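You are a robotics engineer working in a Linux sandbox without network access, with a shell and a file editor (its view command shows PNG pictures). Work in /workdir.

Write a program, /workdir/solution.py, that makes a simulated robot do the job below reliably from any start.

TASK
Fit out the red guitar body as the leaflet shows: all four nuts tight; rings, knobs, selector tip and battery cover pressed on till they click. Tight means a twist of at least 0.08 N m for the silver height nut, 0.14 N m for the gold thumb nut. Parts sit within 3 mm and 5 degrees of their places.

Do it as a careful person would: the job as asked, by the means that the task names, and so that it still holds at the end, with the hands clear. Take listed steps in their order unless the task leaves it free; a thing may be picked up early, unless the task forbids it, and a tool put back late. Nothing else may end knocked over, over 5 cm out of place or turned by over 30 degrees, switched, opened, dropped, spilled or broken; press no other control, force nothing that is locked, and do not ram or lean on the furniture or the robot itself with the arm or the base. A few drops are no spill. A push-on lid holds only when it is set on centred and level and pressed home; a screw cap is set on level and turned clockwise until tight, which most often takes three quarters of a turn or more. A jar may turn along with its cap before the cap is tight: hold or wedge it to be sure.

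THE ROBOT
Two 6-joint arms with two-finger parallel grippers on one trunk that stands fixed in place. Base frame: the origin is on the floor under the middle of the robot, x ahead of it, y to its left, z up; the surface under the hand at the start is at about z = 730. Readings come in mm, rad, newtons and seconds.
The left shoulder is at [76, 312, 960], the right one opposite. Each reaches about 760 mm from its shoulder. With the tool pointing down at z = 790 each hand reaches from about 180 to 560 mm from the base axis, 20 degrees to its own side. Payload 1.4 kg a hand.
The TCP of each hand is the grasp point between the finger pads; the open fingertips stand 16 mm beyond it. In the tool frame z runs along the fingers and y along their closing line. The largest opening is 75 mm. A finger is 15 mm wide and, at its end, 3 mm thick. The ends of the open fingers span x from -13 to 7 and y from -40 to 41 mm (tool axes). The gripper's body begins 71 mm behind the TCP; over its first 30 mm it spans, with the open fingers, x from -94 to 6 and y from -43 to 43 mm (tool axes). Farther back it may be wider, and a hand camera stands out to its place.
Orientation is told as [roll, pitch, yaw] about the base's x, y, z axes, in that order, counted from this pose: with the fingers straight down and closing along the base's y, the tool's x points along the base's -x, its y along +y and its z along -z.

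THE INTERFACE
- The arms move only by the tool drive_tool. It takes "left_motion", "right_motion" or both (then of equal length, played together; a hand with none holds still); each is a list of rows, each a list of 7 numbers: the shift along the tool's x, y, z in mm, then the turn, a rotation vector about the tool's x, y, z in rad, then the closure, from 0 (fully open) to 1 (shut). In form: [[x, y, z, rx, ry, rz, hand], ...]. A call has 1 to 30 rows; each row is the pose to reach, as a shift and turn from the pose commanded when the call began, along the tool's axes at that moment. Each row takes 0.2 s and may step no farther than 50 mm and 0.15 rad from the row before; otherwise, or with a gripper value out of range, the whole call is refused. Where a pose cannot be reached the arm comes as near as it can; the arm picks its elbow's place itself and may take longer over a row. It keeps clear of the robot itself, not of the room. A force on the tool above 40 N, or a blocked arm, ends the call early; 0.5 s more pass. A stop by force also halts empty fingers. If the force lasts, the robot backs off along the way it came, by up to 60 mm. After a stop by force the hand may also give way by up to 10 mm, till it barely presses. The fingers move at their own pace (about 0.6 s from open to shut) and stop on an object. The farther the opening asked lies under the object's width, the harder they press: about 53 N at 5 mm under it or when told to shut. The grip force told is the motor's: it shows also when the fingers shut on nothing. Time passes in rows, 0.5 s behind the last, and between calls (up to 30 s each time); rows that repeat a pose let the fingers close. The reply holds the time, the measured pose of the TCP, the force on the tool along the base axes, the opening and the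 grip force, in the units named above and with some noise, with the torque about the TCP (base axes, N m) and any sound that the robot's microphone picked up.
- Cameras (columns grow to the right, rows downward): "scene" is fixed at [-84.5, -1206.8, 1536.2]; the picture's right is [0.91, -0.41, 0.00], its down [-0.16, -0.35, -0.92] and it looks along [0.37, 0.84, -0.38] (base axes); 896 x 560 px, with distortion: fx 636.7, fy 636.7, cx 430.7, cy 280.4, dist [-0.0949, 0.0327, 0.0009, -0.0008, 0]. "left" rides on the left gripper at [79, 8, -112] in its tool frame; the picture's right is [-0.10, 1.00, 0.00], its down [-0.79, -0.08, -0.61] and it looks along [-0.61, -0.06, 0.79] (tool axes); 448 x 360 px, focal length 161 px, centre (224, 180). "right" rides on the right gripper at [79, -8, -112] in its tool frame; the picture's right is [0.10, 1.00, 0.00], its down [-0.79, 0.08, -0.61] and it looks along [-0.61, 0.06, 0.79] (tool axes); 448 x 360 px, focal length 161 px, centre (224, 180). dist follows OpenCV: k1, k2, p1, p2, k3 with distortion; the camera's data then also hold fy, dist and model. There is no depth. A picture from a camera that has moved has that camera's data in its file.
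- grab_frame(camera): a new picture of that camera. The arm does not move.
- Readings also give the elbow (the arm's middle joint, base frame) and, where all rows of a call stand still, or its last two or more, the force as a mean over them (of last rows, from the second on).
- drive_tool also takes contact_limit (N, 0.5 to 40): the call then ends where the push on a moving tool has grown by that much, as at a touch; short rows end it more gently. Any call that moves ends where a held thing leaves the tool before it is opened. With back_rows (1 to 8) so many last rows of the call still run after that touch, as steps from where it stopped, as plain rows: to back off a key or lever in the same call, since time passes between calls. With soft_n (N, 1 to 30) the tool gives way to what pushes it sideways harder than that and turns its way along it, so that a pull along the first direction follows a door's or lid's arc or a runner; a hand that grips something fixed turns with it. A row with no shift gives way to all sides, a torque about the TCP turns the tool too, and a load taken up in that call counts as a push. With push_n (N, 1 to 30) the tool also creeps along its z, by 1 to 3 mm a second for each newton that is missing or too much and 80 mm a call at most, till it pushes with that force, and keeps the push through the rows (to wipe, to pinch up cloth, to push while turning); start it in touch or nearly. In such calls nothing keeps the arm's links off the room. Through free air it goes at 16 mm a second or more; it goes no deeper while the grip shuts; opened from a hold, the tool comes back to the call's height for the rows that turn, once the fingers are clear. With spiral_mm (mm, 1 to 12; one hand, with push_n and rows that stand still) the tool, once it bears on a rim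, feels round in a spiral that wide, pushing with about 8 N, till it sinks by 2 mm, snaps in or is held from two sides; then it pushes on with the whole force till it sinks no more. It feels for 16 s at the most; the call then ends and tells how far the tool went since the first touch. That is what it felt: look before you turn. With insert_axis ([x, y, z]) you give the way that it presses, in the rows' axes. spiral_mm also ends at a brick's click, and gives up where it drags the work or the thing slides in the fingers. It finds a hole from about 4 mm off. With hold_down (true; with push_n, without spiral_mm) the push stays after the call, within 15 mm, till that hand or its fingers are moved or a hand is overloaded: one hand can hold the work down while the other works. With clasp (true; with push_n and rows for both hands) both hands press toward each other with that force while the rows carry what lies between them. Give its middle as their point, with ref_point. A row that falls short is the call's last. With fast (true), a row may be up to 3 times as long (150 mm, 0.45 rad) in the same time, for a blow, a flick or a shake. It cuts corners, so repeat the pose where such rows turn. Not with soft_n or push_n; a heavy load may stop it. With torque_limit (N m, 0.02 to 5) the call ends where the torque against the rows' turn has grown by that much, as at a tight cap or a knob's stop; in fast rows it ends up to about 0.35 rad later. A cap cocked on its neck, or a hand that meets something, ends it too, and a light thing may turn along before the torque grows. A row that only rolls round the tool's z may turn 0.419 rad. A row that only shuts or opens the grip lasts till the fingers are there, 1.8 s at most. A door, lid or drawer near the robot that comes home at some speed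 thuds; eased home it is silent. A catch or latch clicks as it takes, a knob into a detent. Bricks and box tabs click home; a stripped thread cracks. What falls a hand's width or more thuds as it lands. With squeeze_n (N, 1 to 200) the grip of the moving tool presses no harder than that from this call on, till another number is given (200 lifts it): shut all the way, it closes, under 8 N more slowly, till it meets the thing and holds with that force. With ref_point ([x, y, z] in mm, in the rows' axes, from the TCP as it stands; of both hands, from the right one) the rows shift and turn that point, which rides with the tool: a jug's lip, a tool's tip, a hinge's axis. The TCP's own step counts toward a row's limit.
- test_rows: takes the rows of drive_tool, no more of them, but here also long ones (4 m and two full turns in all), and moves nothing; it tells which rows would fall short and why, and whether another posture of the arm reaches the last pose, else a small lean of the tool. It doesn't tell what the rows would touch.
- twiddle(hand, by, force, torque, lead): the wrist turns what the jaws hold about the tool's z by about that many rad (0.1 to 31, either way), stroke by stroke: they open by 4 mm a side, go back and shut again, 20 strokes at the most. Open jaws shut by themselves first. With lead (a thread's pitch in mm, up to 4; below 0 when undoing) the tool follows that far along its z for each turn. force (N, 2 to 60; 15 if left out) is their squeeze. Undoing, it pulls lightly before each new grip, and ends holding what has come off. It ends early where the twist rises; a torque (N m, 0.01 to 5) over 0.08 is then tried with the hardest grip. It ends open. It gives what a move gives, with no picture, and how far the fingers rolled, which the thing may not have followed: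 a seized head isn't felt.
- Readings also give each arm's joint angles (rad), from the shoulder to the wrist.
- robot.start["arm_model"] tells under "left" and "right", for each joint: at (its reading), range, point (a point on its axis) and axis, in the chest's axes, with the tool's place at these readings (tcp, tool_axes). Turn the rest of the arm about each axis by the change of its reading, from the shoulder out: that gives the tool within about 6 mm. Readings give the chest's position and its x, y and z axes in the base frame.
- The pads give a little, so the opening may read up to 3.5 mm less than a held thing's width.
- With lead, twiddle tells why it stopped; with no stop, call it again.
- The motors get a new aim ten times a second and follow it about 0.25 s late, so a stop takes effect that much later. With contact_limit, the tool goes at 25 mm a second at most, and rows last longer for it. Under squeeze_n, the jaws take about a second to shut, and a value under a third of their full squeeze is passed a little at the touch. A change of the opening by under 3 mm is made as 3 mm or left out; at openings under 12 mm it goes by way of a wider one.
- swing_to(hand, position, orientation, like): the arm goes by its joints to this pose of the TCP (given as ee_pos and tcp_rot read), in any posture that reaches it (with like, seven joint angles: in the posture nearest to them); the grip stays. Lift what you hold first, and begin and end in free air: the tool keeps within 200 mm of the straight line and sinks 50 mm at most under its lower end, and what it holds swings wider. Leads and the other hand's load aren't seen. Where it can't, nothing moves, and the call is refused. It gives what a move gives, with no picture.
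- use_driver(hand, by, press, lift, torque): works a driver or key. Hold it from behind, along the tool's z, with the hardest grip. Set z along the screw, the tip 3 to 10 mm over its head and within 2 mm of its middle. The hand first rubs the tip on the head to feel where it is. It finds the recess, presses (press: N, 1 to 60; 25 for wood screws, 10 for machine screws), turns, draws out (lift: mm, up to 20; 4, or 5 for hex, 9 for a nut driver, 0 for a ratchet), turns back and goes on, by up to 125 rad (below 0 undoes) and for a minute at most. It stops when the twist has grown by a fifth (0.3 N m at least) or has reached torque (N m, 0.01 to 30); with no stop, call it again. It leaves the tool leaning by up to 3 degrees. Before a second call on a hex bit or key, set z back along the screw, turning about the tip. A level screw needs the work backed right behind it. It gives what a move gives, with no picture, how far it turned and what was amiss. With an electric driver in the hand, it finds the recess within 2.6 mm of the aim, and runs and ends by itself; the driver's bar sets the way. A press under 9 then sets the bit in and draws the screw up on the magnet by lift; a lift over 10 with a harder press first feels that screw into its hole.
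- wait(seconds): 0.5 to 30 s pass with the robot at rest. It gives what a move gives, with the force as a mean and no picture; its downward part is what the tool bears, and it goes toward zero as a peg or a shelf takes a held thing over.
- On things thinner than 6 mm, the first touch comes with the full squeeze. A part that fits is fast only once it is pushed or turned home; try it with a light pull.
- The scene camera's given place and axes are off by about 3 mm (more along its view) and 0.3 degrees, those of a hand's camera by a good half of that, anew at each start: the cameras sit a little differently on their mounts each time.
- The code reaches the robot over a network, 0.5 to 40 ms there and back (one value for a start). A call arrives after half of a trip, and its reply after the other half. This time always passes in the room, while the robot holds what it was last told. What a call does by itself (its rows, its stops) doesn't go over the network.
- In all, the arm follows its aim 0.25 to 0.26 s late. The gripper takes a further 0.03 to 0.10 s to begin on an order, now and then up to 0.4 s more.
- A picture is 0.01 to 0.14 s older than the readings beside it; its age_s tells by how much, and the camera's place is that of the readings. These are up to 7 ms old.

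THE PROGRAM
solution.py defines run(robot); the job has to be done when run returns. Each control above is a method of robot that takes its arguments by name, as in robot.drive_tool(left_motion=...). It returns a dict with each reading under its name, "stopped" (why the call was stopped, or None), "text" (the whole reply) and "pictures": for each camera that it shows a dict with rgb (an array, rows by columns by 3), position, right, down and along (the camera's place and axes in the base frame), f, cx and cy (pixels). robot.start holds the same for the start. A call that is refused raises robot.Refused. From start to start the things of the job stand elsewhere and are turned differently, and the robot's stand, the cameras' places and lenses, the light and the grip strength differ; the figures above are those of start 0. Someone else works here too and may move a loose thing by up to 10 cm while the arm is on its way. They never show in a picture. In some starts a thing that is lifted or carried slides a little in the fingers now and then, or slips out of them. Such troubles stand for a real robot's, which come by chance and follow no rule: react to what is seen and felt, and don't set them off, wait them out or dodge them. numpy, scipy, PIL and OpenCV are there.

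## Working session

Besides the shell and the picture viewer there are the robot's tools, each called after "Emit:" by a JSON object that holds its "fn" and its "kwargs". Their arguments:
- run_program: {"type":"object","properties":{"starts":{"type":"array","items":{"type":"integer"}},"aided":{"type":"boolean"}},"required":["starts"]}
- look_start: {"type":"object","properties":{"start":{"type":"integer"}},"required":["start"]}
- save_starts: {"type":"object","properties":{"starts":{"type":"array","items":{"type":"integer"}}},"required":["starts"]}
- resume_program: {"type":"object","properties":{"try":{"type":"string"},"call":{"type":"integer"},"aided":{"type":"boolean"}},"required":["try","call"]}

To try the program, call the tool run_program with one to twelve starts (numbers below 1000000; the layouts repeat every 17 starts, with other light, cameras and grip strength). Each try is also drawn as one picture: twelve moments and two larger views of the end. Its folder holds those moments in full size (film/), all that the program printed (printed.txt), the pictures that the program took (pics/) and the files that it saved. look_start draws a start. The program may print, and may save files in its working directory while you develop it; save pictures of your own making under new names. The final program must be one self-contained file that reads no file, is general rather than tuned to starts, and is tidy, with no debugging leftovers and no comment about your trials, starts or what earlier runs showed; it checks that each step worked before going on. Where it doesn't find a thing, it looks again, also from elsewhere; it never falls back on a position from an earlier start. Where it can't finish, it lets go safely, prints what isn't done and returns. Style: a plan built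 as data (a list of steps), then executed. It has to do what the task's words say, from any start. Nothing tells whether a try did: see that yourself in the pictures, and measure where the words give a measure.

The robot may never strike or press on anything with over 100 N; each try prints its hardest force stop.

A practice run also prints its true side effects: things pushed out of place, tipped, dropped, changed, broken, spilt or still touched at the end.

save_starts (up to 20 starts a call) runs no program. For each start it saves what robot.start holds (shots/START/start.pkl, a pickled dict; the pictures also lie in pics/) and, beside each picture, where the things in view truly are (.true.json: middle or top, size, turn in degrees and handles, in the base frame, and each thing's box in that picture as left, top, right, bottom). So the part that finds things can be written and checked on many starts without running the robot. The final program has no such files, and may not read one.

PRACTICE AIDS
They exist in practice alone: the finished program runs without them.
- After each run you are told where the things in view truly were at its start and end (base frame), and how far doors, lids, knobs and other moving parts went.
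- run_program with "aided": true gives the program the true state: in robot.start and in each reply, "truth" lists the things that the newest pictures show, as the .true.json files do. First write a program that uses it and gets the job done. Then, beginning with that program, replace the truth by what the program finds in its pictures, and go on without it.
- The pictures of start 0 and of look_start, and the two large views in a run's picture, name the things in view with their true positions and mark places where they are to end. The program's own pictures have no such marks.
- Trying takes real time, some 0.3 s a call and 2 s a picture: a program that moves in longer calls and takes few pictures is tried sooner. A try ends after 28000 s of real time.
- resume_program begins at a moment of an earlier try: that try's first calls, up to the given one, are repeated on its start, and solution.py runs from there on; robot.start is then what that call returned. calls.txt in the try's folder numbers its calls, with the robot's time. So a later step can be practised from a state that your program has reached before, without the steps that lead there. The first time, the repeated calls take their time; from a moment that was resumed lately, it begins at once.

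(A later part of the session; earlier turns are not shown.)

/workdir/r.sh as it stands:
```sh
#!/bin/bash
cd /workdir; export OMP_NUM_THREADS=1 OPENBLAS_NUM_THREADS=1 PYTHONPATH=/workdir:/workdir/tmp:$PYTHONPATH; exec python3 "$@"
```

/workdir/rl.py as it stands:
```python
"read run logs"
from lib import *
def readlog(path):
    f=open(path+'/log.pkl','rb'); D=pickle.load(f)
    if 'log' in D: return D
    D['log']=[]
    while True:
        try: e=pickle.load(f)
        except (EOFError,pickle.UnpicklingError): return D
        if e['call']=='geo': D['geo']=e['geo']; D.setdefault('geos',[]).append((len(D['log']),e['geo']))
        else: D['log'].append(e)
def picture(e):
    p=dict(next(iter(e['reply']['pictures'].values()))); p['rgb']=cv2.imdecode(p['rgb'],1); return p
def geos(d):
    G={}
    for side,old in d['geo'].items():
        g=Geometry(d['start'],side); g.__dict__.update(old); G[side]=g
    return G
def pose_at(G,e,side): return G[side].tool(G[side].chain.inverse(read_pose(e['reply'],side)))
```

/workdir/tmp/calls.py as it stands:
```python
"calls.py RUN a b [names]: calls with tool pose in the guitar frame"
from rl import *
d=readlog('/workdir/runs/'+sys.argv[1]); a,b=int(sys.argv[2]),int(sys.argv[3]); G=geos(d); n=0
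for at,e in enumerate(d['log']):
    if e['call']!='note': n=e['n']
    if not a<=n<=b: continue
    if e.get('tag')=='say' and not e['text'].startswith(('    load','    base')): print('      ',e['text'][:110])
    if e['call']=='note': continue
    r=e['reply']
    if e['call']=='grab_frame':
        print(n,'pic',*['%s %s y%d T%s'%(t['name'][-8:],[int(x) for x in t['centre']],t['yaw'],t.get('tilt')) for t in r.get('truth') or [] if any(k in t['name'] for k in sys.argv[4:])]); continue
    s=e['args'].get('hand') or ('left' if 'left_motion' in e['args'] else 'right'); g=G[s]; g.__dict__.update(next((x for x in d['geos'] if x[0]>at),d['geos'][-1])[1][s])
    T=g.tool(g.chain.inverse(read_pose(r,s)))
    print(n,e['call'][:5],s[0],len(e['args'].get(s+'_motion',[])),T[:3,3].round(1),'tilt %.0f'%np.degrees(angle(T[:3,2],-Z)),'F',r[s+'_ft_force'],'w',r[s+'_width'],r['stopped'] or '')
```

```bash
cd /workdir && cat > tmp/q.py <<'EOF'
from rl import *
import glob,re
for f in ['runs/034_start170']:
    d=readlog('/workdir/'+f); step=''; last={}
    for e in d['log']:
        if e.get('tag')=='say':
            t=e['text']
            if t[0]!=' ': step=t.split(' t ')[0]
        if e['call']=='grab_frame':
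            ts=e['reply'].get('truth') or []
            for b in ts:
                if 'board' in b['name'] or 'body' in b['name'] or 'tailp' in b['name'] and b['centre'][2]==787:
                    v=np.array([*b['centre'][:2],b['yaw']]); k=b['name']
                    if k not in last or np.abs(v-last[k]).max()>1.5: print(e['n'],step,k,v); last[k]=v
EOF
./r.sh tmp/q.py | cut -c1-260 | head -30;  f() { sed -n "$2,$3p" runs/034_start$1/say.txt | sed 's/  */ /g; s/\[ /[/g; s/strain.*//' | grep -v "press 14\|press 20" | cut -c1-170; echo ------; }; f 183 484 530; f 171 422 445; f 175 296 325
```

```text
6  red travel guitar body [517.  -8. -90.]
30  travel guitar work board [496. -10. -90.]
187 height nut red travel guitar body [518. -10. -90.]
477 tailpiece gold tailpiece [521. 117.  89.]
590 thumb nut red travel guitar body [519. -12. -92.]
713 thumb nut gold tailpiece [523. 116.  88.]
selector tip t 2533 call 1144 real 1814 cpu 193
 seen [0.43] [0.81] [102. 171.7 -42. ] T90 err [1.7 -1.2 0. ] trueT 90
 plan inf take inf onward 2.8 stops 0
 seen [0.68] [0.87] [99.2 170.3 -37. ] T33 err [-1.1 -2.6 5. ] trueT 90
 plan 18.2 take 6.4 onward 2.8 stops 63
 seen [0.78] [0.82] [100. 171.3 -42. ] T83 err [-0.4 -1.6 -0. ] trueT 90
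 plan inf take inf onward 2.8 stops 0
 slide by [70. 0. 0.] right tilt 46
 miss [-2.9 -3.2 -3.2] z -23.3 F [0.8, -0.1, 3.9] w 0.0
 TROUBLE the hand was stopped | stops so far: 1, the hardest at 40 N | stopped in row 1 (right hand): the force on the tool passed its limit at 40 N (the readings are fro
 seen [0.73] [0.83] [131.7 171.7 -38.4] T51 err [-0.6 -0.2 3.6] trueT 90
 plan 12.3 take 2.7 onward 2.8 stops 63
 seen [0.33, 0.52] [0.75, 0.86] [131.7 173.1 -42. ] T90 err [-0.7 1.2 0. ] trueT 90
 plan 33.0 take 10.7 onward 2.8 stops 63
 right tilt 38 final False opening 30 miss [0.1 -0.1 -0.2]
 width 11.1 of 12.0
 load 0.59 found 26/24 value -0.21 gain 0.16 moved 1.1 err [0.6 1.5 -0.3] trueT 89
 put at [48. -150. -36.] tilt 38 slant -0 lift 0.5 miss [0.5 0.4 0.4]
 seen [0.96] [0.69] [48.8 -149.1 -30. ] T90 err [0.5 0. 0. ] trueT 90
 plan 18.7 take 1.2 onward 2.8 stops 63
 seen [0.86, 0.43] [0.79, 0.9] [48. -149.4 -30. ] T90 err [-0.3 -0.3 0. ] trueT 90
 plan 20.2 take 1.2 onward 2.8 stops 63
 seen [1.01] [0.88] [48.1 -149.6 -30. ] T90 err [-0.2 -0.5 0. ] trueT 90
 plan 18.2 take 1.1 onward 2.8 stops 63
 seen [1.0, 0.71] [0.88, 0.85] [47.9 -149.7 -30. ] T90 err [-0.4 -0.6 0. ] trueT 90
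 left tilt 38 final False opening 30 miss [0.6 -0. 0.3]
 width 11.1 of 12.0
 load 0.92 found 19/20 value 0.17 gain 0.00 moved 0.8 err [-0.9 -1. 0.2] trueT 90
 put at [-210. -48. -36.] tilt 37 slant -15 lift 0.0 miss [0.6 0.4 0.5]
 seen [0.48] [0.93] [-213.8 -48.4 -26.5] T0 err [-0.1 -0.3 0.5] trueT 0
 plan 4.0 take 1.1 onward 2.8 stops 0
 seen [0.45, 0.67] [0.93, 0.88] [-213.4 -48.4 -26.5] T0 err [0.2 -0.3 0.5] trueT 0
 left tilt 7 final True opening 30 miss [0.1 -0.9 -0. ]
 width 11.4 of 12.0
 load 0.90 found 20/19 value 0.16 gain 0.01 moved 0.3 err [0.4 -0.6 0.3] trueT 0
 fitting at tilt 7 lift 0.0
 load 0.72 found 16/11 value 0.37 gain -0.01 moved 0.4 err [1. 0.4 -1.1] trueT 0
 base 0.83 [64. -77.8 5.5]
 load 0.88 found 20/19 value 0.44 gain -0.00 moved 0.5 err [1. 0.4 -0.9] trueT 1
 base 0.83 [63.9 -77.7 5.5]
 dab 0 aim [0. 0.] top 11.5 landed [0.2 -0.4 9. ] now [0.3 -3.1 1.1]
 heard: snap | stops so far: 1, the hardest at 40 N
 eased z 33.2 F [-0.4, 2.5, -0.1] w 11.4
knob t 2763 call 1243 real 2117 cpu 240
 seen [1.5] [0.78] [244.5 -126. -27.5] T0 err [-0.8 0.1 0.5] trueT 0
 plan 3.9 take 1.1 onward 1.2 stops 0
------
 sink left 0.4 z 19.3 F [-2.8, -0.6, -2.0] w 37.1
 inspect 0.83/0.83 found 113/113 like 1.03 off [0.1 0. -0.1 -0.1 -0. 0.2] true [49.3 0.9 -1. ] yaw -89.0 T 0
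ring t 2586 call 1165 real 1739 cpu 185
 seen [1.39] [0.82] [-421.2 150.8 -34.2] T7 err [-2.5 0.9 0.8] trueT 7
 plan 23.2 take 3.1 onward 8.7 stops 40
 seen [1.3, 0.83] [0.81, 0.75] [-420.8 151.2 -35.1] T7 err [-2.2 1.3 -0.1] trueT 7
 left tilt 40 final False opening 24 miss [-1. 0.2 0.6]
 width 4.9 of 6.2
 load 0.69 found 101/101 value 0.16 gain 0.00 moved 1.5 err [-1.2 0.9 0. ] trueT 8
 put at [180. -108. -36.] tilt 46 slant -0 lift 0.0 miss [2.4 1.6 6.4]
 TROUBLE something was in the way of setting the ring down | 
 load 0.61 found 90/58 value -0.23 gain -0.02 moved 0.4 err [1.9 0.7 -0.2] trueT 1
 put at [180. -108. -36.] tilt 46 slant -0 lift 0.0 miss [0.5 1.5 0.4]
 seen [1.6] [0.79] [179.5 -107.3 -32. ] T0 err [1.2 -0.2 0. ] trueT 0
 plan 11.5 take 1.8 onward 8.7 stops 40
 seen [1.61, 1.2] [0.79, 0.77] [179.2 -107.5 -32. ] T0 err [0.9 -0.4 0. ] trueT 0
 right tilt 30 final True opening 70 miss [0. 2. 1.3]
 width 50.8 of 52.0
 load 0.67 found 162/162 value 0.21 gain 0.00 moved 0.4 err [0.9 -0.3 -0.6] trueT 0
 fitting at tilt 30 lift 0.0
 load 0.67 found 162/163 value 0.59 gain -0.00 moved 0.4 err [-1.9 -0.2 0.3] trueT 0
 base 0.69 [-28.8 0.6 -1.6]
 load 0.67 found 164/165 value 0.77 gain 0.00 moved 0.6 err [-1.6 -0.4 0.5] trueT 0
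 base 0.64 [-28.9 0.6 -1.4]
------
 turned 6.09 twist 0.26 of 0.32 w 18.3 off [0.5 3.2 0. 0.1 0.1 1. ]
 turned 6.12 twist 0.45 of 0.32 w 18.3 off [0.6 3.2 0.1 -0.1 0.3 1.6]
 miss [-0.5 -0.3 -0.6] w 19.4 true [-126.7 40.9 22. ] yaw -48.0 T 0
 turned 6.15 twist 0.29 of 0.32 w 18.3 off [-1.4 0. -1. 0.3 -0.1 0.9]
 turned 6.18 twist 0.61 of 0.32 w 18.6 off [-0.9 -0.3 -1. 0.2 -0.6 2.6]
thumb nut t 1719 call 787 real 1153 cpu 96
 seen [0.23] [0.81] [-360. -203.1 -37.6] T90 err [-0.4 -0. 0.4] trueT 90
 plan 11.8 take 1.0 onward 1.6 stops 63
 TROUBLE the arm was stopped on its way | left hand out of reach, approached as far as the arm can: row 13 (row 13: the arm would meet the robot's body; short by 5.0 mm a
 seen [0.28] [0.84] [-359.8 -203. -37.6] T90 err [-0.1 0.1 0.4] trueT 90
 plan 13.7 take 1.2 onward 1.6 stops 63
 seen [0.28, 0.92] [0.82, 0.74] [-359.8 -202.7 -37.9] T93 err [-0.1 0.4 0.1] trueT 90
 left tilt 29 final False opening 33 miss [-0.5 -0.5 -1.4]
 width 19.4 of 21.0
 load 0.67 found 37/36 value 0.47 gain -0.01 moved 0.5 err [-1.7 -0.8 1. ] trueT 90
 heard: thud | stopped in row 6 (left hand): the held thing l
 TROUBLE the arm was stopped on its way | heard: thud | stopped in row 6 (left hand): the held thing left the tool; the commanded pose is now the measured one
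 lost the load
 ring has moved from [-438.3 89.4 -32. ] to [-432.8 86.5 -32. ]
 seen [0.41] [0.68] [-436. -155.4 -37.6] T90 err [-0.3 -1.3 0.4] trueT 90
 plan 14.6 take 2.3 onward 1.6 stops 63
 seen [0.41, 0.38] [0.68, 0.75] [-435.8 -155.2 -37.6] T90 err [-0.2 -1.1 0.4] trueT 90
 left tilt 27 final False opening 39 miss [1.1 0.9 0.1]
 width 18.6 of 21.0
 load 0.80 found 32/29 value 0.32 gain 0.07 moved 1.3 err [-0. -0.1 -0. ] trueT 90
 put at [-186. -144. -36.] tilt 47 slant 20 lift 0.0 miss [1.7 1.2 2.5]
 seen [1.15] [0.83] [-186.9 -149.9 -30. ] T0 err [-0.2 0.2 0. ] trueT 0
 plan 2.9 take 1.3 onward 1.6 stops 0
 seen [1.12, 1.19] [0.83, 0.86] [-186.9 -150.2 -30. ] T0 err [-0.3 -0.1 0. ] trueT 0
 left tilt 0 final True opening 39 miss [0.6 0.5 1. ]
------
```

```bash
cd /workdir && cat > tmp/q.py <<'EOF'
from rl import *
for f in ['runs/034_start183','runs/034_start184']:
    d=readlog('/workdir/'+f); G=geos(d); step=''
    for e in d['log']:
        if e.get('tag')=='say' and e['text'][0]!=' ': step=e['text']
        if e['call']=='drive_tool' and e['reply']['stopped'] and 'force' in str(e['reply']['stopped'])+e['reply']['text'].split('stopped in')[-1]:
            side='left' if 'left_motion' in e['args'] else 'right'
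            print(f,step,e['n'],side,e['reply']['stopped'],pose_at(G,e,side).round(2),e['reply'][side+'_ft_force'], e['reply'][side+'_joint angles'])
EOF
./r.sh tmp/q.py | cut -c1-260 | head -30; ./r.sh tmp/calls.py 034_start183 1153 1172 | cut -c1-150
```

```text
runs/034_start183 selector tip t 2533 call 1144 real 1814 cpu 193 1161 right stopped in row 1 (right hand): the force on the tool passed its limit at 40 N (the readings are from after the stop); the commanded pose is now the measured one [[  0.53  -0.69  -0.5 
 [ -0.45  -0.72   0.52 160.8 ]
 [ -0.72  -0.05  -0.69 -29.36]
 [  0.     0.     0.     1.  ]] [0.4, 0.1, 0.2] [0.346, 1.173, 0.0, 1.11, 0.122, 1.276, -0.33]
runs/034_start184 bridge t 1069 call 469 real 809 cpu 110 501 left stopped in row 1 (left hand): the force on the tool passed its limit at 40 N (the readings are from after the stop); the commanded pose is now the measured one [[  0.    -1.    -0.02 -82.47]
 [ -0.97  -0.     0.24  -4.63]
 [ -0.24   0.02  -0.97  18.51]
 [  0.     0.     0.     1.  ]] [-0.3, -1.1, 2.3] [0.571, 1.009, 0.0, 1.051, 0.942, 1.663, 0.559]
1153 swing r 0 [100.1 135.8  77.6] tilt 34 F [-0.9, -0.5, -0.8] w 74.5 
1154 pic
         seen [0.78] [0.82] [100.  171.3 -42. ] T83 err [-0.4 -1.6 -0. ] trueT 90
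           plan inf take inf onward 2.8 stops 0
         slide by [70.  0.  0.] right tilt 46
1155 drive r 11 [104.6 163.1  21.9] tilt 46 F [3.6, 1.5, -0.6] w 0.0 
1156 swing r 0 [103.9 162.8  21.4] tilt 46 F [0.0, 0.3, -0.5] w 0.0 
1157 pic
1158 drive r 17 [103.1 165.   -5.5] tilt 46 F [-3.5, -0.6, 0.0] w 0.0 
1159 drive r 12 [104.5 165.5 -18.6] tilt 46 F [1.5, 1.3, -0.4] w 0.0 
1160 drive r 4 [101.7 160.6 -25.6] tilt 46 F [0.8, -0.1, 3.9] w 0.0 
           miss [-2.9 -3.2 -3.2] z -23.3 F [0.8, -0.1, 3.9] w 0.0
1161 drive r 10 [103.9 161.1 -29.4] tilt 46 F [0.4, 0.1, 0.2] w 0.0 stopped in row 1 (right hand): the force on the tool passed its limit at 40 N (the
1162 swing r 0 [104.4 161.3 -29.1] tilt 46 F [-0.5, 0.0, 0.2] w 0.0 
         TROUBLE the hand was stopped | stops so far: 1, the hardest at 40 N | stopped in row 1 (right hand): the for
1163 swing r 0 [104.8 161.5 -29.1] tilt 46 F [-1.3, -0.5, -0.4] w 0.0 
1164 drive r 1 [105.  161.7 -29.2] tilt 46 F [0.4, -0.1, -0.6] w 7.9 
1165 drive r 15 [106.3 163.5  79.3] tilt 47 F [-0.9, 0.6, -3.7] w 7.9 
1166 drive r 10 [108.2 129.6  82. ] tilt 35 F [-4.5, -2.3, -1.8] w 75.0 
1167 swing r 0 [108.6 129.7  81.8] tilt 35 F [0.5, 0.2, 0.8] w 75.0 
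1168 pic
1169 drive r 13 [116.5 120.2  99.3] tilt 26 F [-0.8, -0.1, -0.4] w 75.0 
1170 swing r 0 [116.9 120.3  99.2] tilt 26 F [-0.6, -0.5, -0.5] w 75.0 
1171 pic
         seen [0.73] [0.83] [131.7 171.7 -38.4] T51 err [-0.6 -0.2  3.6] trueT 90
           plan 12.3 take 2.7 onward 2.8 stops 63
1172 drive r 15 [137.9 160.5  11.1] tilt 35 F [2.1, 0.3, -0.4] w 30.4 
```

```bash
cd /workdir && cat dev/60_see.py dev/30_fit.py
```

```text
# ---------------------------------------------------------------- recognising and locating the parts

NET_WIDTHS = (20, 32, 40, 40)
NET_DOWN, NET_UP = (1, 2, 2, 1), (0, 1, 1)  # the residual layers at each level


def recognise(rgb):
    """Label a picture at half its size with a small U-shaped convolutional net.

    The channels are the chance of each kind of part, that of any part, and how far up
    its own axis (0 to 1) the part's visible surface is.
    """
    stream = io.BytesIO(zlib.decompress(base64.b85decode("".join(NET_WEIGHTS.split()))))

    def layer(x, n, size=1):
        scale, bias = np.frombuffer(stream.read(4 * n), "<f2").reshape(2, n).astype(np.float32)
        weights = np.frombuffer(stream.read(size * size * x.shape[2] * n), np.int8).reshape(size, size, -1, n) * scale
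        padded = np.pad(x, [(size // 2,) * 2] * 2 + [(0, 0)])
        return bias + sum(padded[i:i + len(x), j:j + x.shape[1]] @ weights[i, j] for i, j in np.ndindex(size, size))

    def residual(x, times):
        for _ in range(times):
            x = x + np.maximum(layer(x, x.shape[2], 3), 0)
        return x

    x = np.sqrt(np.pad(rgb, [(0, -n % 16) for n in rgb.shape[:2]] + [(0, 0)], "edge") / np.float32(255)) * 4 - 2.4
    levels = []
    for n, times in zip(NET_WIDTHS, NET_DOWN):
        x = np.concatenate([x[i::2, j::2] for i, j in np.ndindex(2, 2)], 2)
        x = residual(np.maximum(layer(x, n, 1 if levels else 3), 0), times)
        levels.append(x)
    for skip, times in zip(levels[-2::-1], NET_UP):
        x = residual(skip + layer(x, skip.shape[2]).repeat(2, 0).repeat(2, 1), times)
    x = layer(x, len(KINDS) + 2)[:rgb.shape[0] // 2, :rgb.shape[1] // 2]
    odds = np.exp(x[..., :-1] - x[..., :-1].max(2, keepdims=True))
    chance = odds[..., 1:] / odds.sum(2, keepdims=True)
    return np.dstack([chance, chance.sum(2), x[..., -1]])


class Chart:
    """How strongly each kind of part has been seen on each spot of the bench; near and new pictures count most."""

    CELL = 4.0

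    def __init__(self, ground, body):
        axes = [np.arange(a, a + n * ground.CELL, self.CELL) for a, n in zip(ground.CORNER, ground.SIZE)]
        self.xy = np.stack(np.meshgrid(*axes), -1)
        self.height = ground.height(self.xy)
        on_table = ((self.xy > TABLE.min(0)) & (self.xy < TABLE.max(0))).all(2)
        self.bench = on_table & (self.height < 1) & (self.xy @ body[0, :2] + body[0, 3] > TRUNK_CORNER[0] + 50)
        self.seen = np.zeros((*self.height.shape, len(KINDS)), np.float32)
        self.weight = np.zeros(self.height.shape, np.float32)

    def add(self, view, screens):
        points = np.dstack([self.xy, self.height + 7])
        distance = np.linalg.norm(points - view.eye, axis=2)
        ok = self.bench & (distance < np.minimum(480, 2.8 * (view.eye[2] - self.height)))
        ok[ok] = view.shows(points[ok], 4, screens)
        weight = (200 / distance[ok]) ** 4
        self.weight[ok] = np.minimum(self.weight[ok], 0.6) + weight
        i, j = np.clip(view.project(points[ok])[0] / 2, 0, view.size / 2 - 1).astype(int).T
        self.seen[ok] += (weight / self.weight[ok])[:, None] * (view.labels[j, i, :len(KINDS)] - self.seen[ok])

    def forget(self, kind, place, radius):
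        near = np.linalg.norm(self.xy - place[:2], axis=2) < radius
        self.seen[near, KINDS.index(kind)], self.weight[near] = 0, np.minimum(self.weight[near], 0.1)

    def expect(self, part):
        """Enter a part that has just been set down."""
        near = np.linalg.norm(self.xy - part.place[:2], axis=2) < np.sqrt(part.kind.area / np.pi)
        self.seen[near], self.weight[near] = np.eye(len(KINDS))[KINDS.index(part.kind)], 0.6

    def spots(self, kind, taken, n):
        """The n likeliest places of this kind, away from those that are taken."""
        sigma = 0.5 * kind.radius + 3
        mass = cv2.GaussianBlur(self.seen[..., KINDS.index(kind)], (0, 0), sigma / self.CELL)
        mass *= 2 * np.pi * (sigma ** 2 + 0.25 * kind.radius ** 2) / kind.area
        found = []
        for i in range(len(taken) + n):
            peak = np.unravel_index(mass.argmax(), mass.shape)
            spot = taken[i][:2] if i < len(taken) else self.xy[peak]
            if i >= len(taken) and mass[peak] > 0.1:
                found.append(np.r_[spot, self.height[peak]])
            mass[np.linalg.norm(self.xy - spot, axis=2) < kind.radius + 14] = 0
        return found


class Likeness:
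    """How well a part at given poses matches some pictures: their labels (up to 1) and their edges (as much again)."""

    def __init__(self, kind, views, place):
        self.kind, self.looks = kind, []
        z = kind.skin[:, 2]
        self.level = (z - kind.bottom) / (kind.top - kind.bottom) if kind.gold is None else z > kind.gold
        for view in views:
            labels = view.labels
            own, other = labels[..., KINDS.index(kind)], labels[..., -2] - labels[..., KINDS.index(kind)]
            uv = np.stack(np.meshgrid(*[np.arange(0.5, n, 2) for n in view.size]), -1)
            middle, depth = view.project(place)
            near = np.linalg.norm(uv - middle, axis=2) < (1.5 * kind.radius + 30) * view.f / depth
            rays, clear = view.rays(uv[near]), np.zeros(own.shape, np.float32)
            beyond = view.eye + rays * ((place[2] + 1 - view.eye[2]) / np.minimum(rays[:, 2], -0.05))[:, None]
            clear[near] = view.shows(beyond, 0, FIXTURES[:1], kind.shape)
            gain = 2 * own + other - 1
            cue = (own * (not kind.two_sided), labels[..., -1]) if kind.gold is None else ((own + other) * clear, view.gold)
            labels = np.dstack([np.where(clear > 0, gain, 0.6 * np.maximum(gain, 0)), *cue, clear])
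            self.looks.append((view, labels, np.linalg.norm(view.eye - place) ** -2))

    def __call__(self, R, p, blur=None):
        total = sum(weight * (self.filling(view, labels, R, p) + (self.edges(view, labels, R, p, blur) if blur else 0))
                    for view, labels, weight in self.looks)
        return total / sum(weight for _, _, weight in self.looks)

    def of(self, pose):
        return self(pose[None, :3, :3], pose[None, :3, 3], 0.5)[0]

    def filling(self, view, labels, R, p):
        kind = self.kind
        points = kind.skin @ R.transpose(0, 2, 1) + p[:, None]
        area = np.maximum((unit(view.eye - p)[:, None] @ R)[:, 0] @ kind.facing.T, 0) / kind.area
        uv = view.project(points)[0]
        gain, trust, level, _ = sample(labels, uv / 2 - 0.25).transpose(2, 0, 1)
        area *= in_sight(view, points, uv)
        return (area * (gain - 1.2 * trust * np.abs(level - self.level))).sum(1)

    def edges(self, view, labels, R, p, blur):
        eye = ((view.eye - p)[:, None] @ R)[:, 0]
        e = self.kind.shape.edges
        seen = self.kind.edge_sights[(unit(eye) @ SIGHTS.T).argmax(1)]
        sight = unit(eye[:, None] - e[:, :3])
        f1, f2 = (sight * e[:, 6:9]).sum(-1), (sight * e[:, 9:12]).sum(-1)
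        seen = seen & np.where(e[:, 12] > 0, f1 * f2 < 0, np.maximum(f1, f2) > 0.12)
        i, j = np.nonzero(seen)
        points = (R[i] @ e[j, :3, None])[..., 0] + p[i]
        uv = view.project(points)[0]
        along = view.project(points + 0.1 * (R[i] @ e[j, 3:6, None])[..., 0])[0] - uv
        weight = e[j, 13] * np.linalg.norm(along, axis=1) * in_sight(view, points, uv)
        weight *= sample_list(labels, uv / 2 - 0.25)[:, 3]
        xx, xy, yy = sample_list(view.slopes(blur), uv).T
        dx, dy = unit(along).T
        step = np.maximum(xx * dy * dy - 2 * xy * dx * dy + yy * dx * dx - 0.5 * (xx * dx * dx + 2 * xy * dx * dy + yy * dy * dy), 0)
        found = np.sqrt(step)
        usual = self.kind.edge_length * view.f / np.linalg.norm(view.eye - p, axis=1) * 0.1
        return 2 * np.bincount(i, weight * (found - 0.3), len(R)) / usual


def gilding(kind, view, pose):
    """The share of a part's visible surface that has the colour of gold."""
    points = apply(pose, kind.skin)
    area = np.maximum(kind.facing @ (unit(view.eye - pose[:3, 3]) @ pose[:3, :3]), 0) * view.shows(points)
    return area @ sample_list(view.gold, view.project(points)[0] / 2 - 0.25)[:, 0] / (area.sum() + 1e-3)


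def sample_list(image, uv):
    padded = np.pad(uv, [(0, -len(uv) % 256), (0, 0)])
    return sample(image, padded.reshape(-1, 256, 2)).reshape(len(padded), -1)[:len(uv)] if len(uv) else np.zeros((0, image.shape[2]))


def in_sight(view, points, uv):
    """Which of these points lie in the picture and not behind the board's edge."""
    share = np.clip((BOARD_Z - BODY_Z - points[..., 2:]) / (view.eye[2] - points[..., 2:]), 0, 1)
    crossing = points[..., :2] + share * (view.eye[:2] - points[..., :2])
    behind = (share[..., 0] > 0.005) & ((crossing > BOARD.min(0)) & (crossing < BOARD.max(0))).all(-1)
    return ((uv > 0) & (uv < view.size)).all(-1) & ~behind


def evolve(value, R, p, shifts, turns, blurs, size=60):
    """A random search for the pose of the highest value: from these poses, along these shifts and turns, in ever smaller steps."""
    for i, blur in enumerate(blurs):
        best, scale = np.argsort(-value(R, p, blur))[np.arange(size) % 5], 0.72 ** i * (np.arange(size) >= 5)[:, None]
        shift, turn = (scale * RANDOM.normal(size=(size, len(ways))) @ np.array(ways) for ways in (shifts, turns))
        R, p = Rotation.from_rotvec(turn).as_matrix() @ R[best], p[best] + shift
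    values = value(R, p, blurs[-1])
    return frame(p[values.argmax()], R[values.argmax()])


def locate(kind, views, ground, spot, leaning=True):
    """The pose of a part near a spot that the pictures show best: flat, or leaning on something."""
    likeness = Likeness(kind, views, spot)
    feet = np.vstack([kind.corners, kind.skin[::3]])

    def gaps(R, p):
        points = feet @ R.transpose(0, 2, 1) + p[:, None]
        return points[..., 2] - ground.floor(points[..., :2])

    def standing(R, p, blur):
        p[:, 2] -= gaps(R, p).min(1)
        return likeness(R, p, blur)

    def free(R, p, blur):
        gap = gaps(R, p)
        return likeness(R, p, blur) - 0.04 * np.maximum(gap.min(1), 0) + 0.4 * np.minimum(gap + 0.5, 0).mean(1)

    def rated(pose, unlikely=0.0):
        R, p = pose[None, :3, :3], pose[None, :3, 3]
        gap = gaps(R, p)[0]
        borne = apply(pose, feet[gap < max(gap.min(), 0) + 1.5])[:, :2].astype(np.float32)
        tipping = -cv2.pointPolygonTest(cv2.convexHull(borne), pose[:2, 3].tolist(), True)
        return free(R, p, 0.5)[0] - np.clip(0.03 * (tipping - 1), 0, 0.25) - unlikely, pose

    def leant(pose, slants):
        """The best pose near one that is turned by these shares of the likely slant about its own axes."""
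        turns = pose[:3, :3].T / np.maximum(kind.levers, 17)[:, None]
        R = Rotation.from_rotvec(17 * slants @ turns).as_matrix() @ pose[:3, :3]
        p = pose[:3, 3] + RANDOM.normal(size=(len(R), 3)) * 3
        pose = evolve(free, R, p, 2 * np.eye(3), 4 * turns, (None, None, 1.2, 1.2, 1.2))
        pose = fit(views, kind.shape, pose, spread([2, 2, 1.2], 0.15), (3, 2, 2)).pose
        slant = min(angle(pose[:3, :3] @ up, Z) for up in kind.lies)
        return [rated(pose, 0.06)] if slant * kind.radius > 2.5 else []

    def best(n):
        return [pose for _, pose in sorted(found, key=lambda entry: -entry[0])[:n]]

    found = []
    for up in (up for up in kind.lies if up[2] >= 0 or not kind.plain):
        for quarter in range(1 if kind.round and abs(up[2]) == 1 else 2 if kind.turns == 2 else 4):
            R = np.array([rot(yaw * Z) @ turn_onto(up, Z) for yaw in (quarter + np.arange(200) / 200) * np.pi / 2])
            p = spot + RANDOM.normal(size=(len(R), 3)) * (5 + 0.1 * kind.radius)
            found.append(rated(evolve(standing, R, p, 3 * np.eye(3), [0.25 * Z], (None, None, None, 1.2, 1.2, 0.5, 0.5, 0.5))))
    for pose in best(2 * leaning):
        for axis, side in itertools.product(np.eye(3)[np.argsort(np.abs(pose[2, :3]))[:2]], (-1, 1)):
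            found += leant(pose, RANDOM.uniform(0.15, 1, (300, 1)) * (side * axis + RANDOM.normal(size=(300, 3)) * 0.35))
    for pose in best(3 * leaning):
        found += leant(pose, RANDOM.normal(size=(300, 3)) * 0.25)
    pose = best(1)[0]
    if kind.turns > 1:
        return pose
    return max((pose, pose @ frame(R=rot(np.pi * Z))), key=lambda T: fit(views, kind.shape, T, spread(1, 0.015), (3, 2)).found)

# ---------------------------------------------------------------- fitting shapes to pictures


class View:
    """A hand camera's picture, the camera's pose, and the things that hide parts of it."""

    def __init__(self, picture, pose, screens=()):
        self.rgb = np.ascontiguousarray(picture["rgb"])
        self.pixels = self.rgb.astype(np.float32)
        self.f = picture["f"]
        self.centre = np.array([picture["cx"], picture["cy"]]) - 0.5
        self.size = np.array(self.rgb.shape[1::-1])
        self.pose, self.screens, self.tensors = pose, list(screens), {}

    @property
    def eye(self):
        return self.pose[:3, 3]

    def labels(self):
        return recognise(self.rgb)

    def gold(self):
        """How much each spot of the labels has the colour of gold."""
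        r, g, b = cv2.resize(self.pixels, None, fx=0.5, fy=0.5, interpolation=cv2.INTER_AREA).transpose(2, 0, 1)
        return np.clip((0.62 - (b + 8) / (g + 1)) / 0.2, 0, 1)

    def slopes(self, blur):
        """The structure tensor of the colours (xx, xy, yy), smoothed over so many pixels."""
        if blur not in self.tensors:
            dx, dy = (cv2.Sobel(self.pixels, -1, i, 1 - i, scale=0.125) for i in (1, 0))
            tensor = np.dstack([(dx * dx).sum(2), (dx * dy).sum(2), (dy * dy).sum(2)])
            size = np.sqrt(tensor[..., :1] + tensor[..., 2:])
            ridge = (size / (cv2.dilate(size, np.ones((3, 3), np.uint8))[..., None] + 1e-3)) ** 2
            self.tensors[blur] = cv2.GaussianBlur(tensor * (ridge / (size + 12)) ** 2, (0, 0), blur)
        return self.tensors[blur]

    def move(self, change):
        """Correct the camera's pose, and with it that of the hand."""
        self.pose, self.tool = change @ self.pose, change @ self.tool
        self.screens = [(shape, change @ T) for shape, T in self.screens]

    def project(self, points):
        local = (points - self.eye) @ self.pose[:3, :3]
        depth = np.maximum(local[..., 2], 1.0)
        return local[..., :2] / depth[..., None] * self.f + self.centre, depth

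    def rays(self, uv):
        xy = (np.asarray(uv, float) - self.centre) / self.f
        return unit(np.concatenate([xy, np.ones_like(xy[..., :1])], -1) @ self.pose[:3, :3].T)

    def shows(self, points, margin=2, screens=(), owners=None):
        """Which points are in the picture and not behind a screen, other than the shape that they belong to."""
        uv, depth = self.project(points)
        ok = (depth > 20) & (uv > margin).all(1) & (uv < self.size - 1 - margin).all(1)
        for shape, T in [*self.screens, *screens]:
            ask, back = ok & np.not_equal(owners, shape), inv(T)
            if ask.any():
                ok[ask] = ~shape.blocks(apply(back, points[ask]), apply(back, self.eye))
        return ok


def sample(image, uv, how=cv2.INTER_LINEAR):
    uv = uv.astype(np.float32)
    return cv2.remap(image, uv[..., 0], uv[..., 1], how, borderMode=cv2.BORDER_REPLICATE)


def edge_evidence(view, pieces, T, reach, screens=()):
    """Look across each visible model edge for colour steps.

    pieces are (shape, pose in the model's frame). Gives the edge points, the derivative of
    their offset (px) by the model's twist, their weights, and the offsets and strengths
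    of the three best steps at each.
    """
    rows, owners = [], []
    for shape, local in pieces:
        pose = T @ local
        e = shape.seen_from(apply(inv(pose), view.eye))
        rows.append(np.c_[apply(pose, e[:, :3]), e[:, 3:6] @ pose[:3, :3].T, e[:, 13:]])
        owners += [shape] * len(e)
    e = np.vstack(rows)
    e = e[view.shows(e[:, :3], 2, screens, np.array(owners, object))]
    if len(e) < 3:
        return None
    points = e[:, :3]
    uv, depth = view.project(points)
    along = view.project(points + 0.1 * e[:, 3:6])[0] - uv
    weight = e[:, 6] * np.minimum(np.linalg.norm(along, axis=1) * 10, 1.5)
    along = unit(along)
    normal = np.c_[-along[:, 1], along[:, 0]]
    steps = np.arange(-reach - 1.5, reach + 1.6, 0.5)
    line = uv[:, None] + steps[:, None] * normal[:, None]
    profile = sum(sample(view.pixels, line + s * along[:, None], cv2.INTER_CUBIC)
                  for s in (-0.8, 0, 0.8)) / 3
    change = profile[:, 3:] - profile[:, :-3]
    steps = (steps[3:] + steps[:-3]) / 2
    size = np.where(e[:, 7:] > 0, np.maximum(change[..., 0], 0) * 1.5, np.linalg.norm(change, axis=2))
    before, middle, after = size[:, :-2], size[:, 1:-1], size[:, 2:]
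    peak = np.where((middle > before) & (middle >= after), middle, 0)
    offset = steps[1:-1] + 0.25 * np.clip((after - before) / (2 * middle - before - after + 1e-3), -1, 1)
    near_best = cv2.dilate(size, np.ones((1, 11), np.uint8))[:, 1:-1]
    strength = peak ** 2 / (peak ** 2 + 18 ** 2) * np.minimum(1.6 * peak / (near_best + 1e-3), 1) ** 2
    best = np.argsort(-strength * np.exp(-0.5 * (offset / reach) ** 2), 1)[:, :3]
    pull = np.c_[normal * view.f, -((uv - view.centre) * normal).sum(1)] / depth[:, None]
    pull = pull @ view.pose[:3, :3].T
    slope = np.c_[pull, cross(points - T[:3, 3], pull)]
    return points, slope, weight, np.take_along_axis(offset, best, 1), np.take_along_axis(strength, best, 1)


@dataclass
class Fit:
    pose: np.ndarray
    information: np.ndarray  # what the pictures alone tell of the pose
    score: float = 0.0  # the share of the visible edges that were found
    amount: float = 0.0  # how much edge was visible

    @property
    def found(self):
        return self.score * self.amount


def fit(views, pieces, start, cov, reaches=(5, 3, 2), prior=None, screens=()):
    """Move a model from its start pose until its edges lie on those of the pictures."""
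    if isinstance(pieces, Shape):
        pieces = [(pieces, np.eye(4))]
    prior = start if prior is None else prior
    stiffness = np.linalg.inv(cov)
    result = Fit(start, np.zeros((6, 6)))
    for reach in reaches:
        found = [edge_evidence(view, pieces, result.pose, reach, screens) for view in views]
        found = [f for f in found if f is not None]
        if not found:
            break
        _, slope, weight, offset, strength = (np.concatenate(part) for part in zip(*found))
        home, step = twist_to(result.pose, prior), np.zeros(6)
        for sigma in np.geomspace(0.55 * reach, max(0.2 * reach, 0.6), 6):
            match = strength * np.exp(-0.5 * ((offset - (slope @ step)[:, None]) / sigma) ** 2)
            share = match / (match.sum(1, keepdims=True) + 0.1)
            trust = weight / max(sigma, 0.8) ** 2
            information = slope.T @ (slope * (trust * share.sum(1))[:, None])
            wish = slope.T @ (trust * (share * offset).sum(1))
            step = np.linalg.solve(information + stiffness, wish + stiffness @ home)
        match = strength * np.exp(-0.5 * ((offset - (slope @ step)[:, None]) / 0.7) ** 2)
        result = Fit(nudge(result.pose, step), information, weight @ match.max(1) / weight.sum(), weight.sum())
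    return result
```

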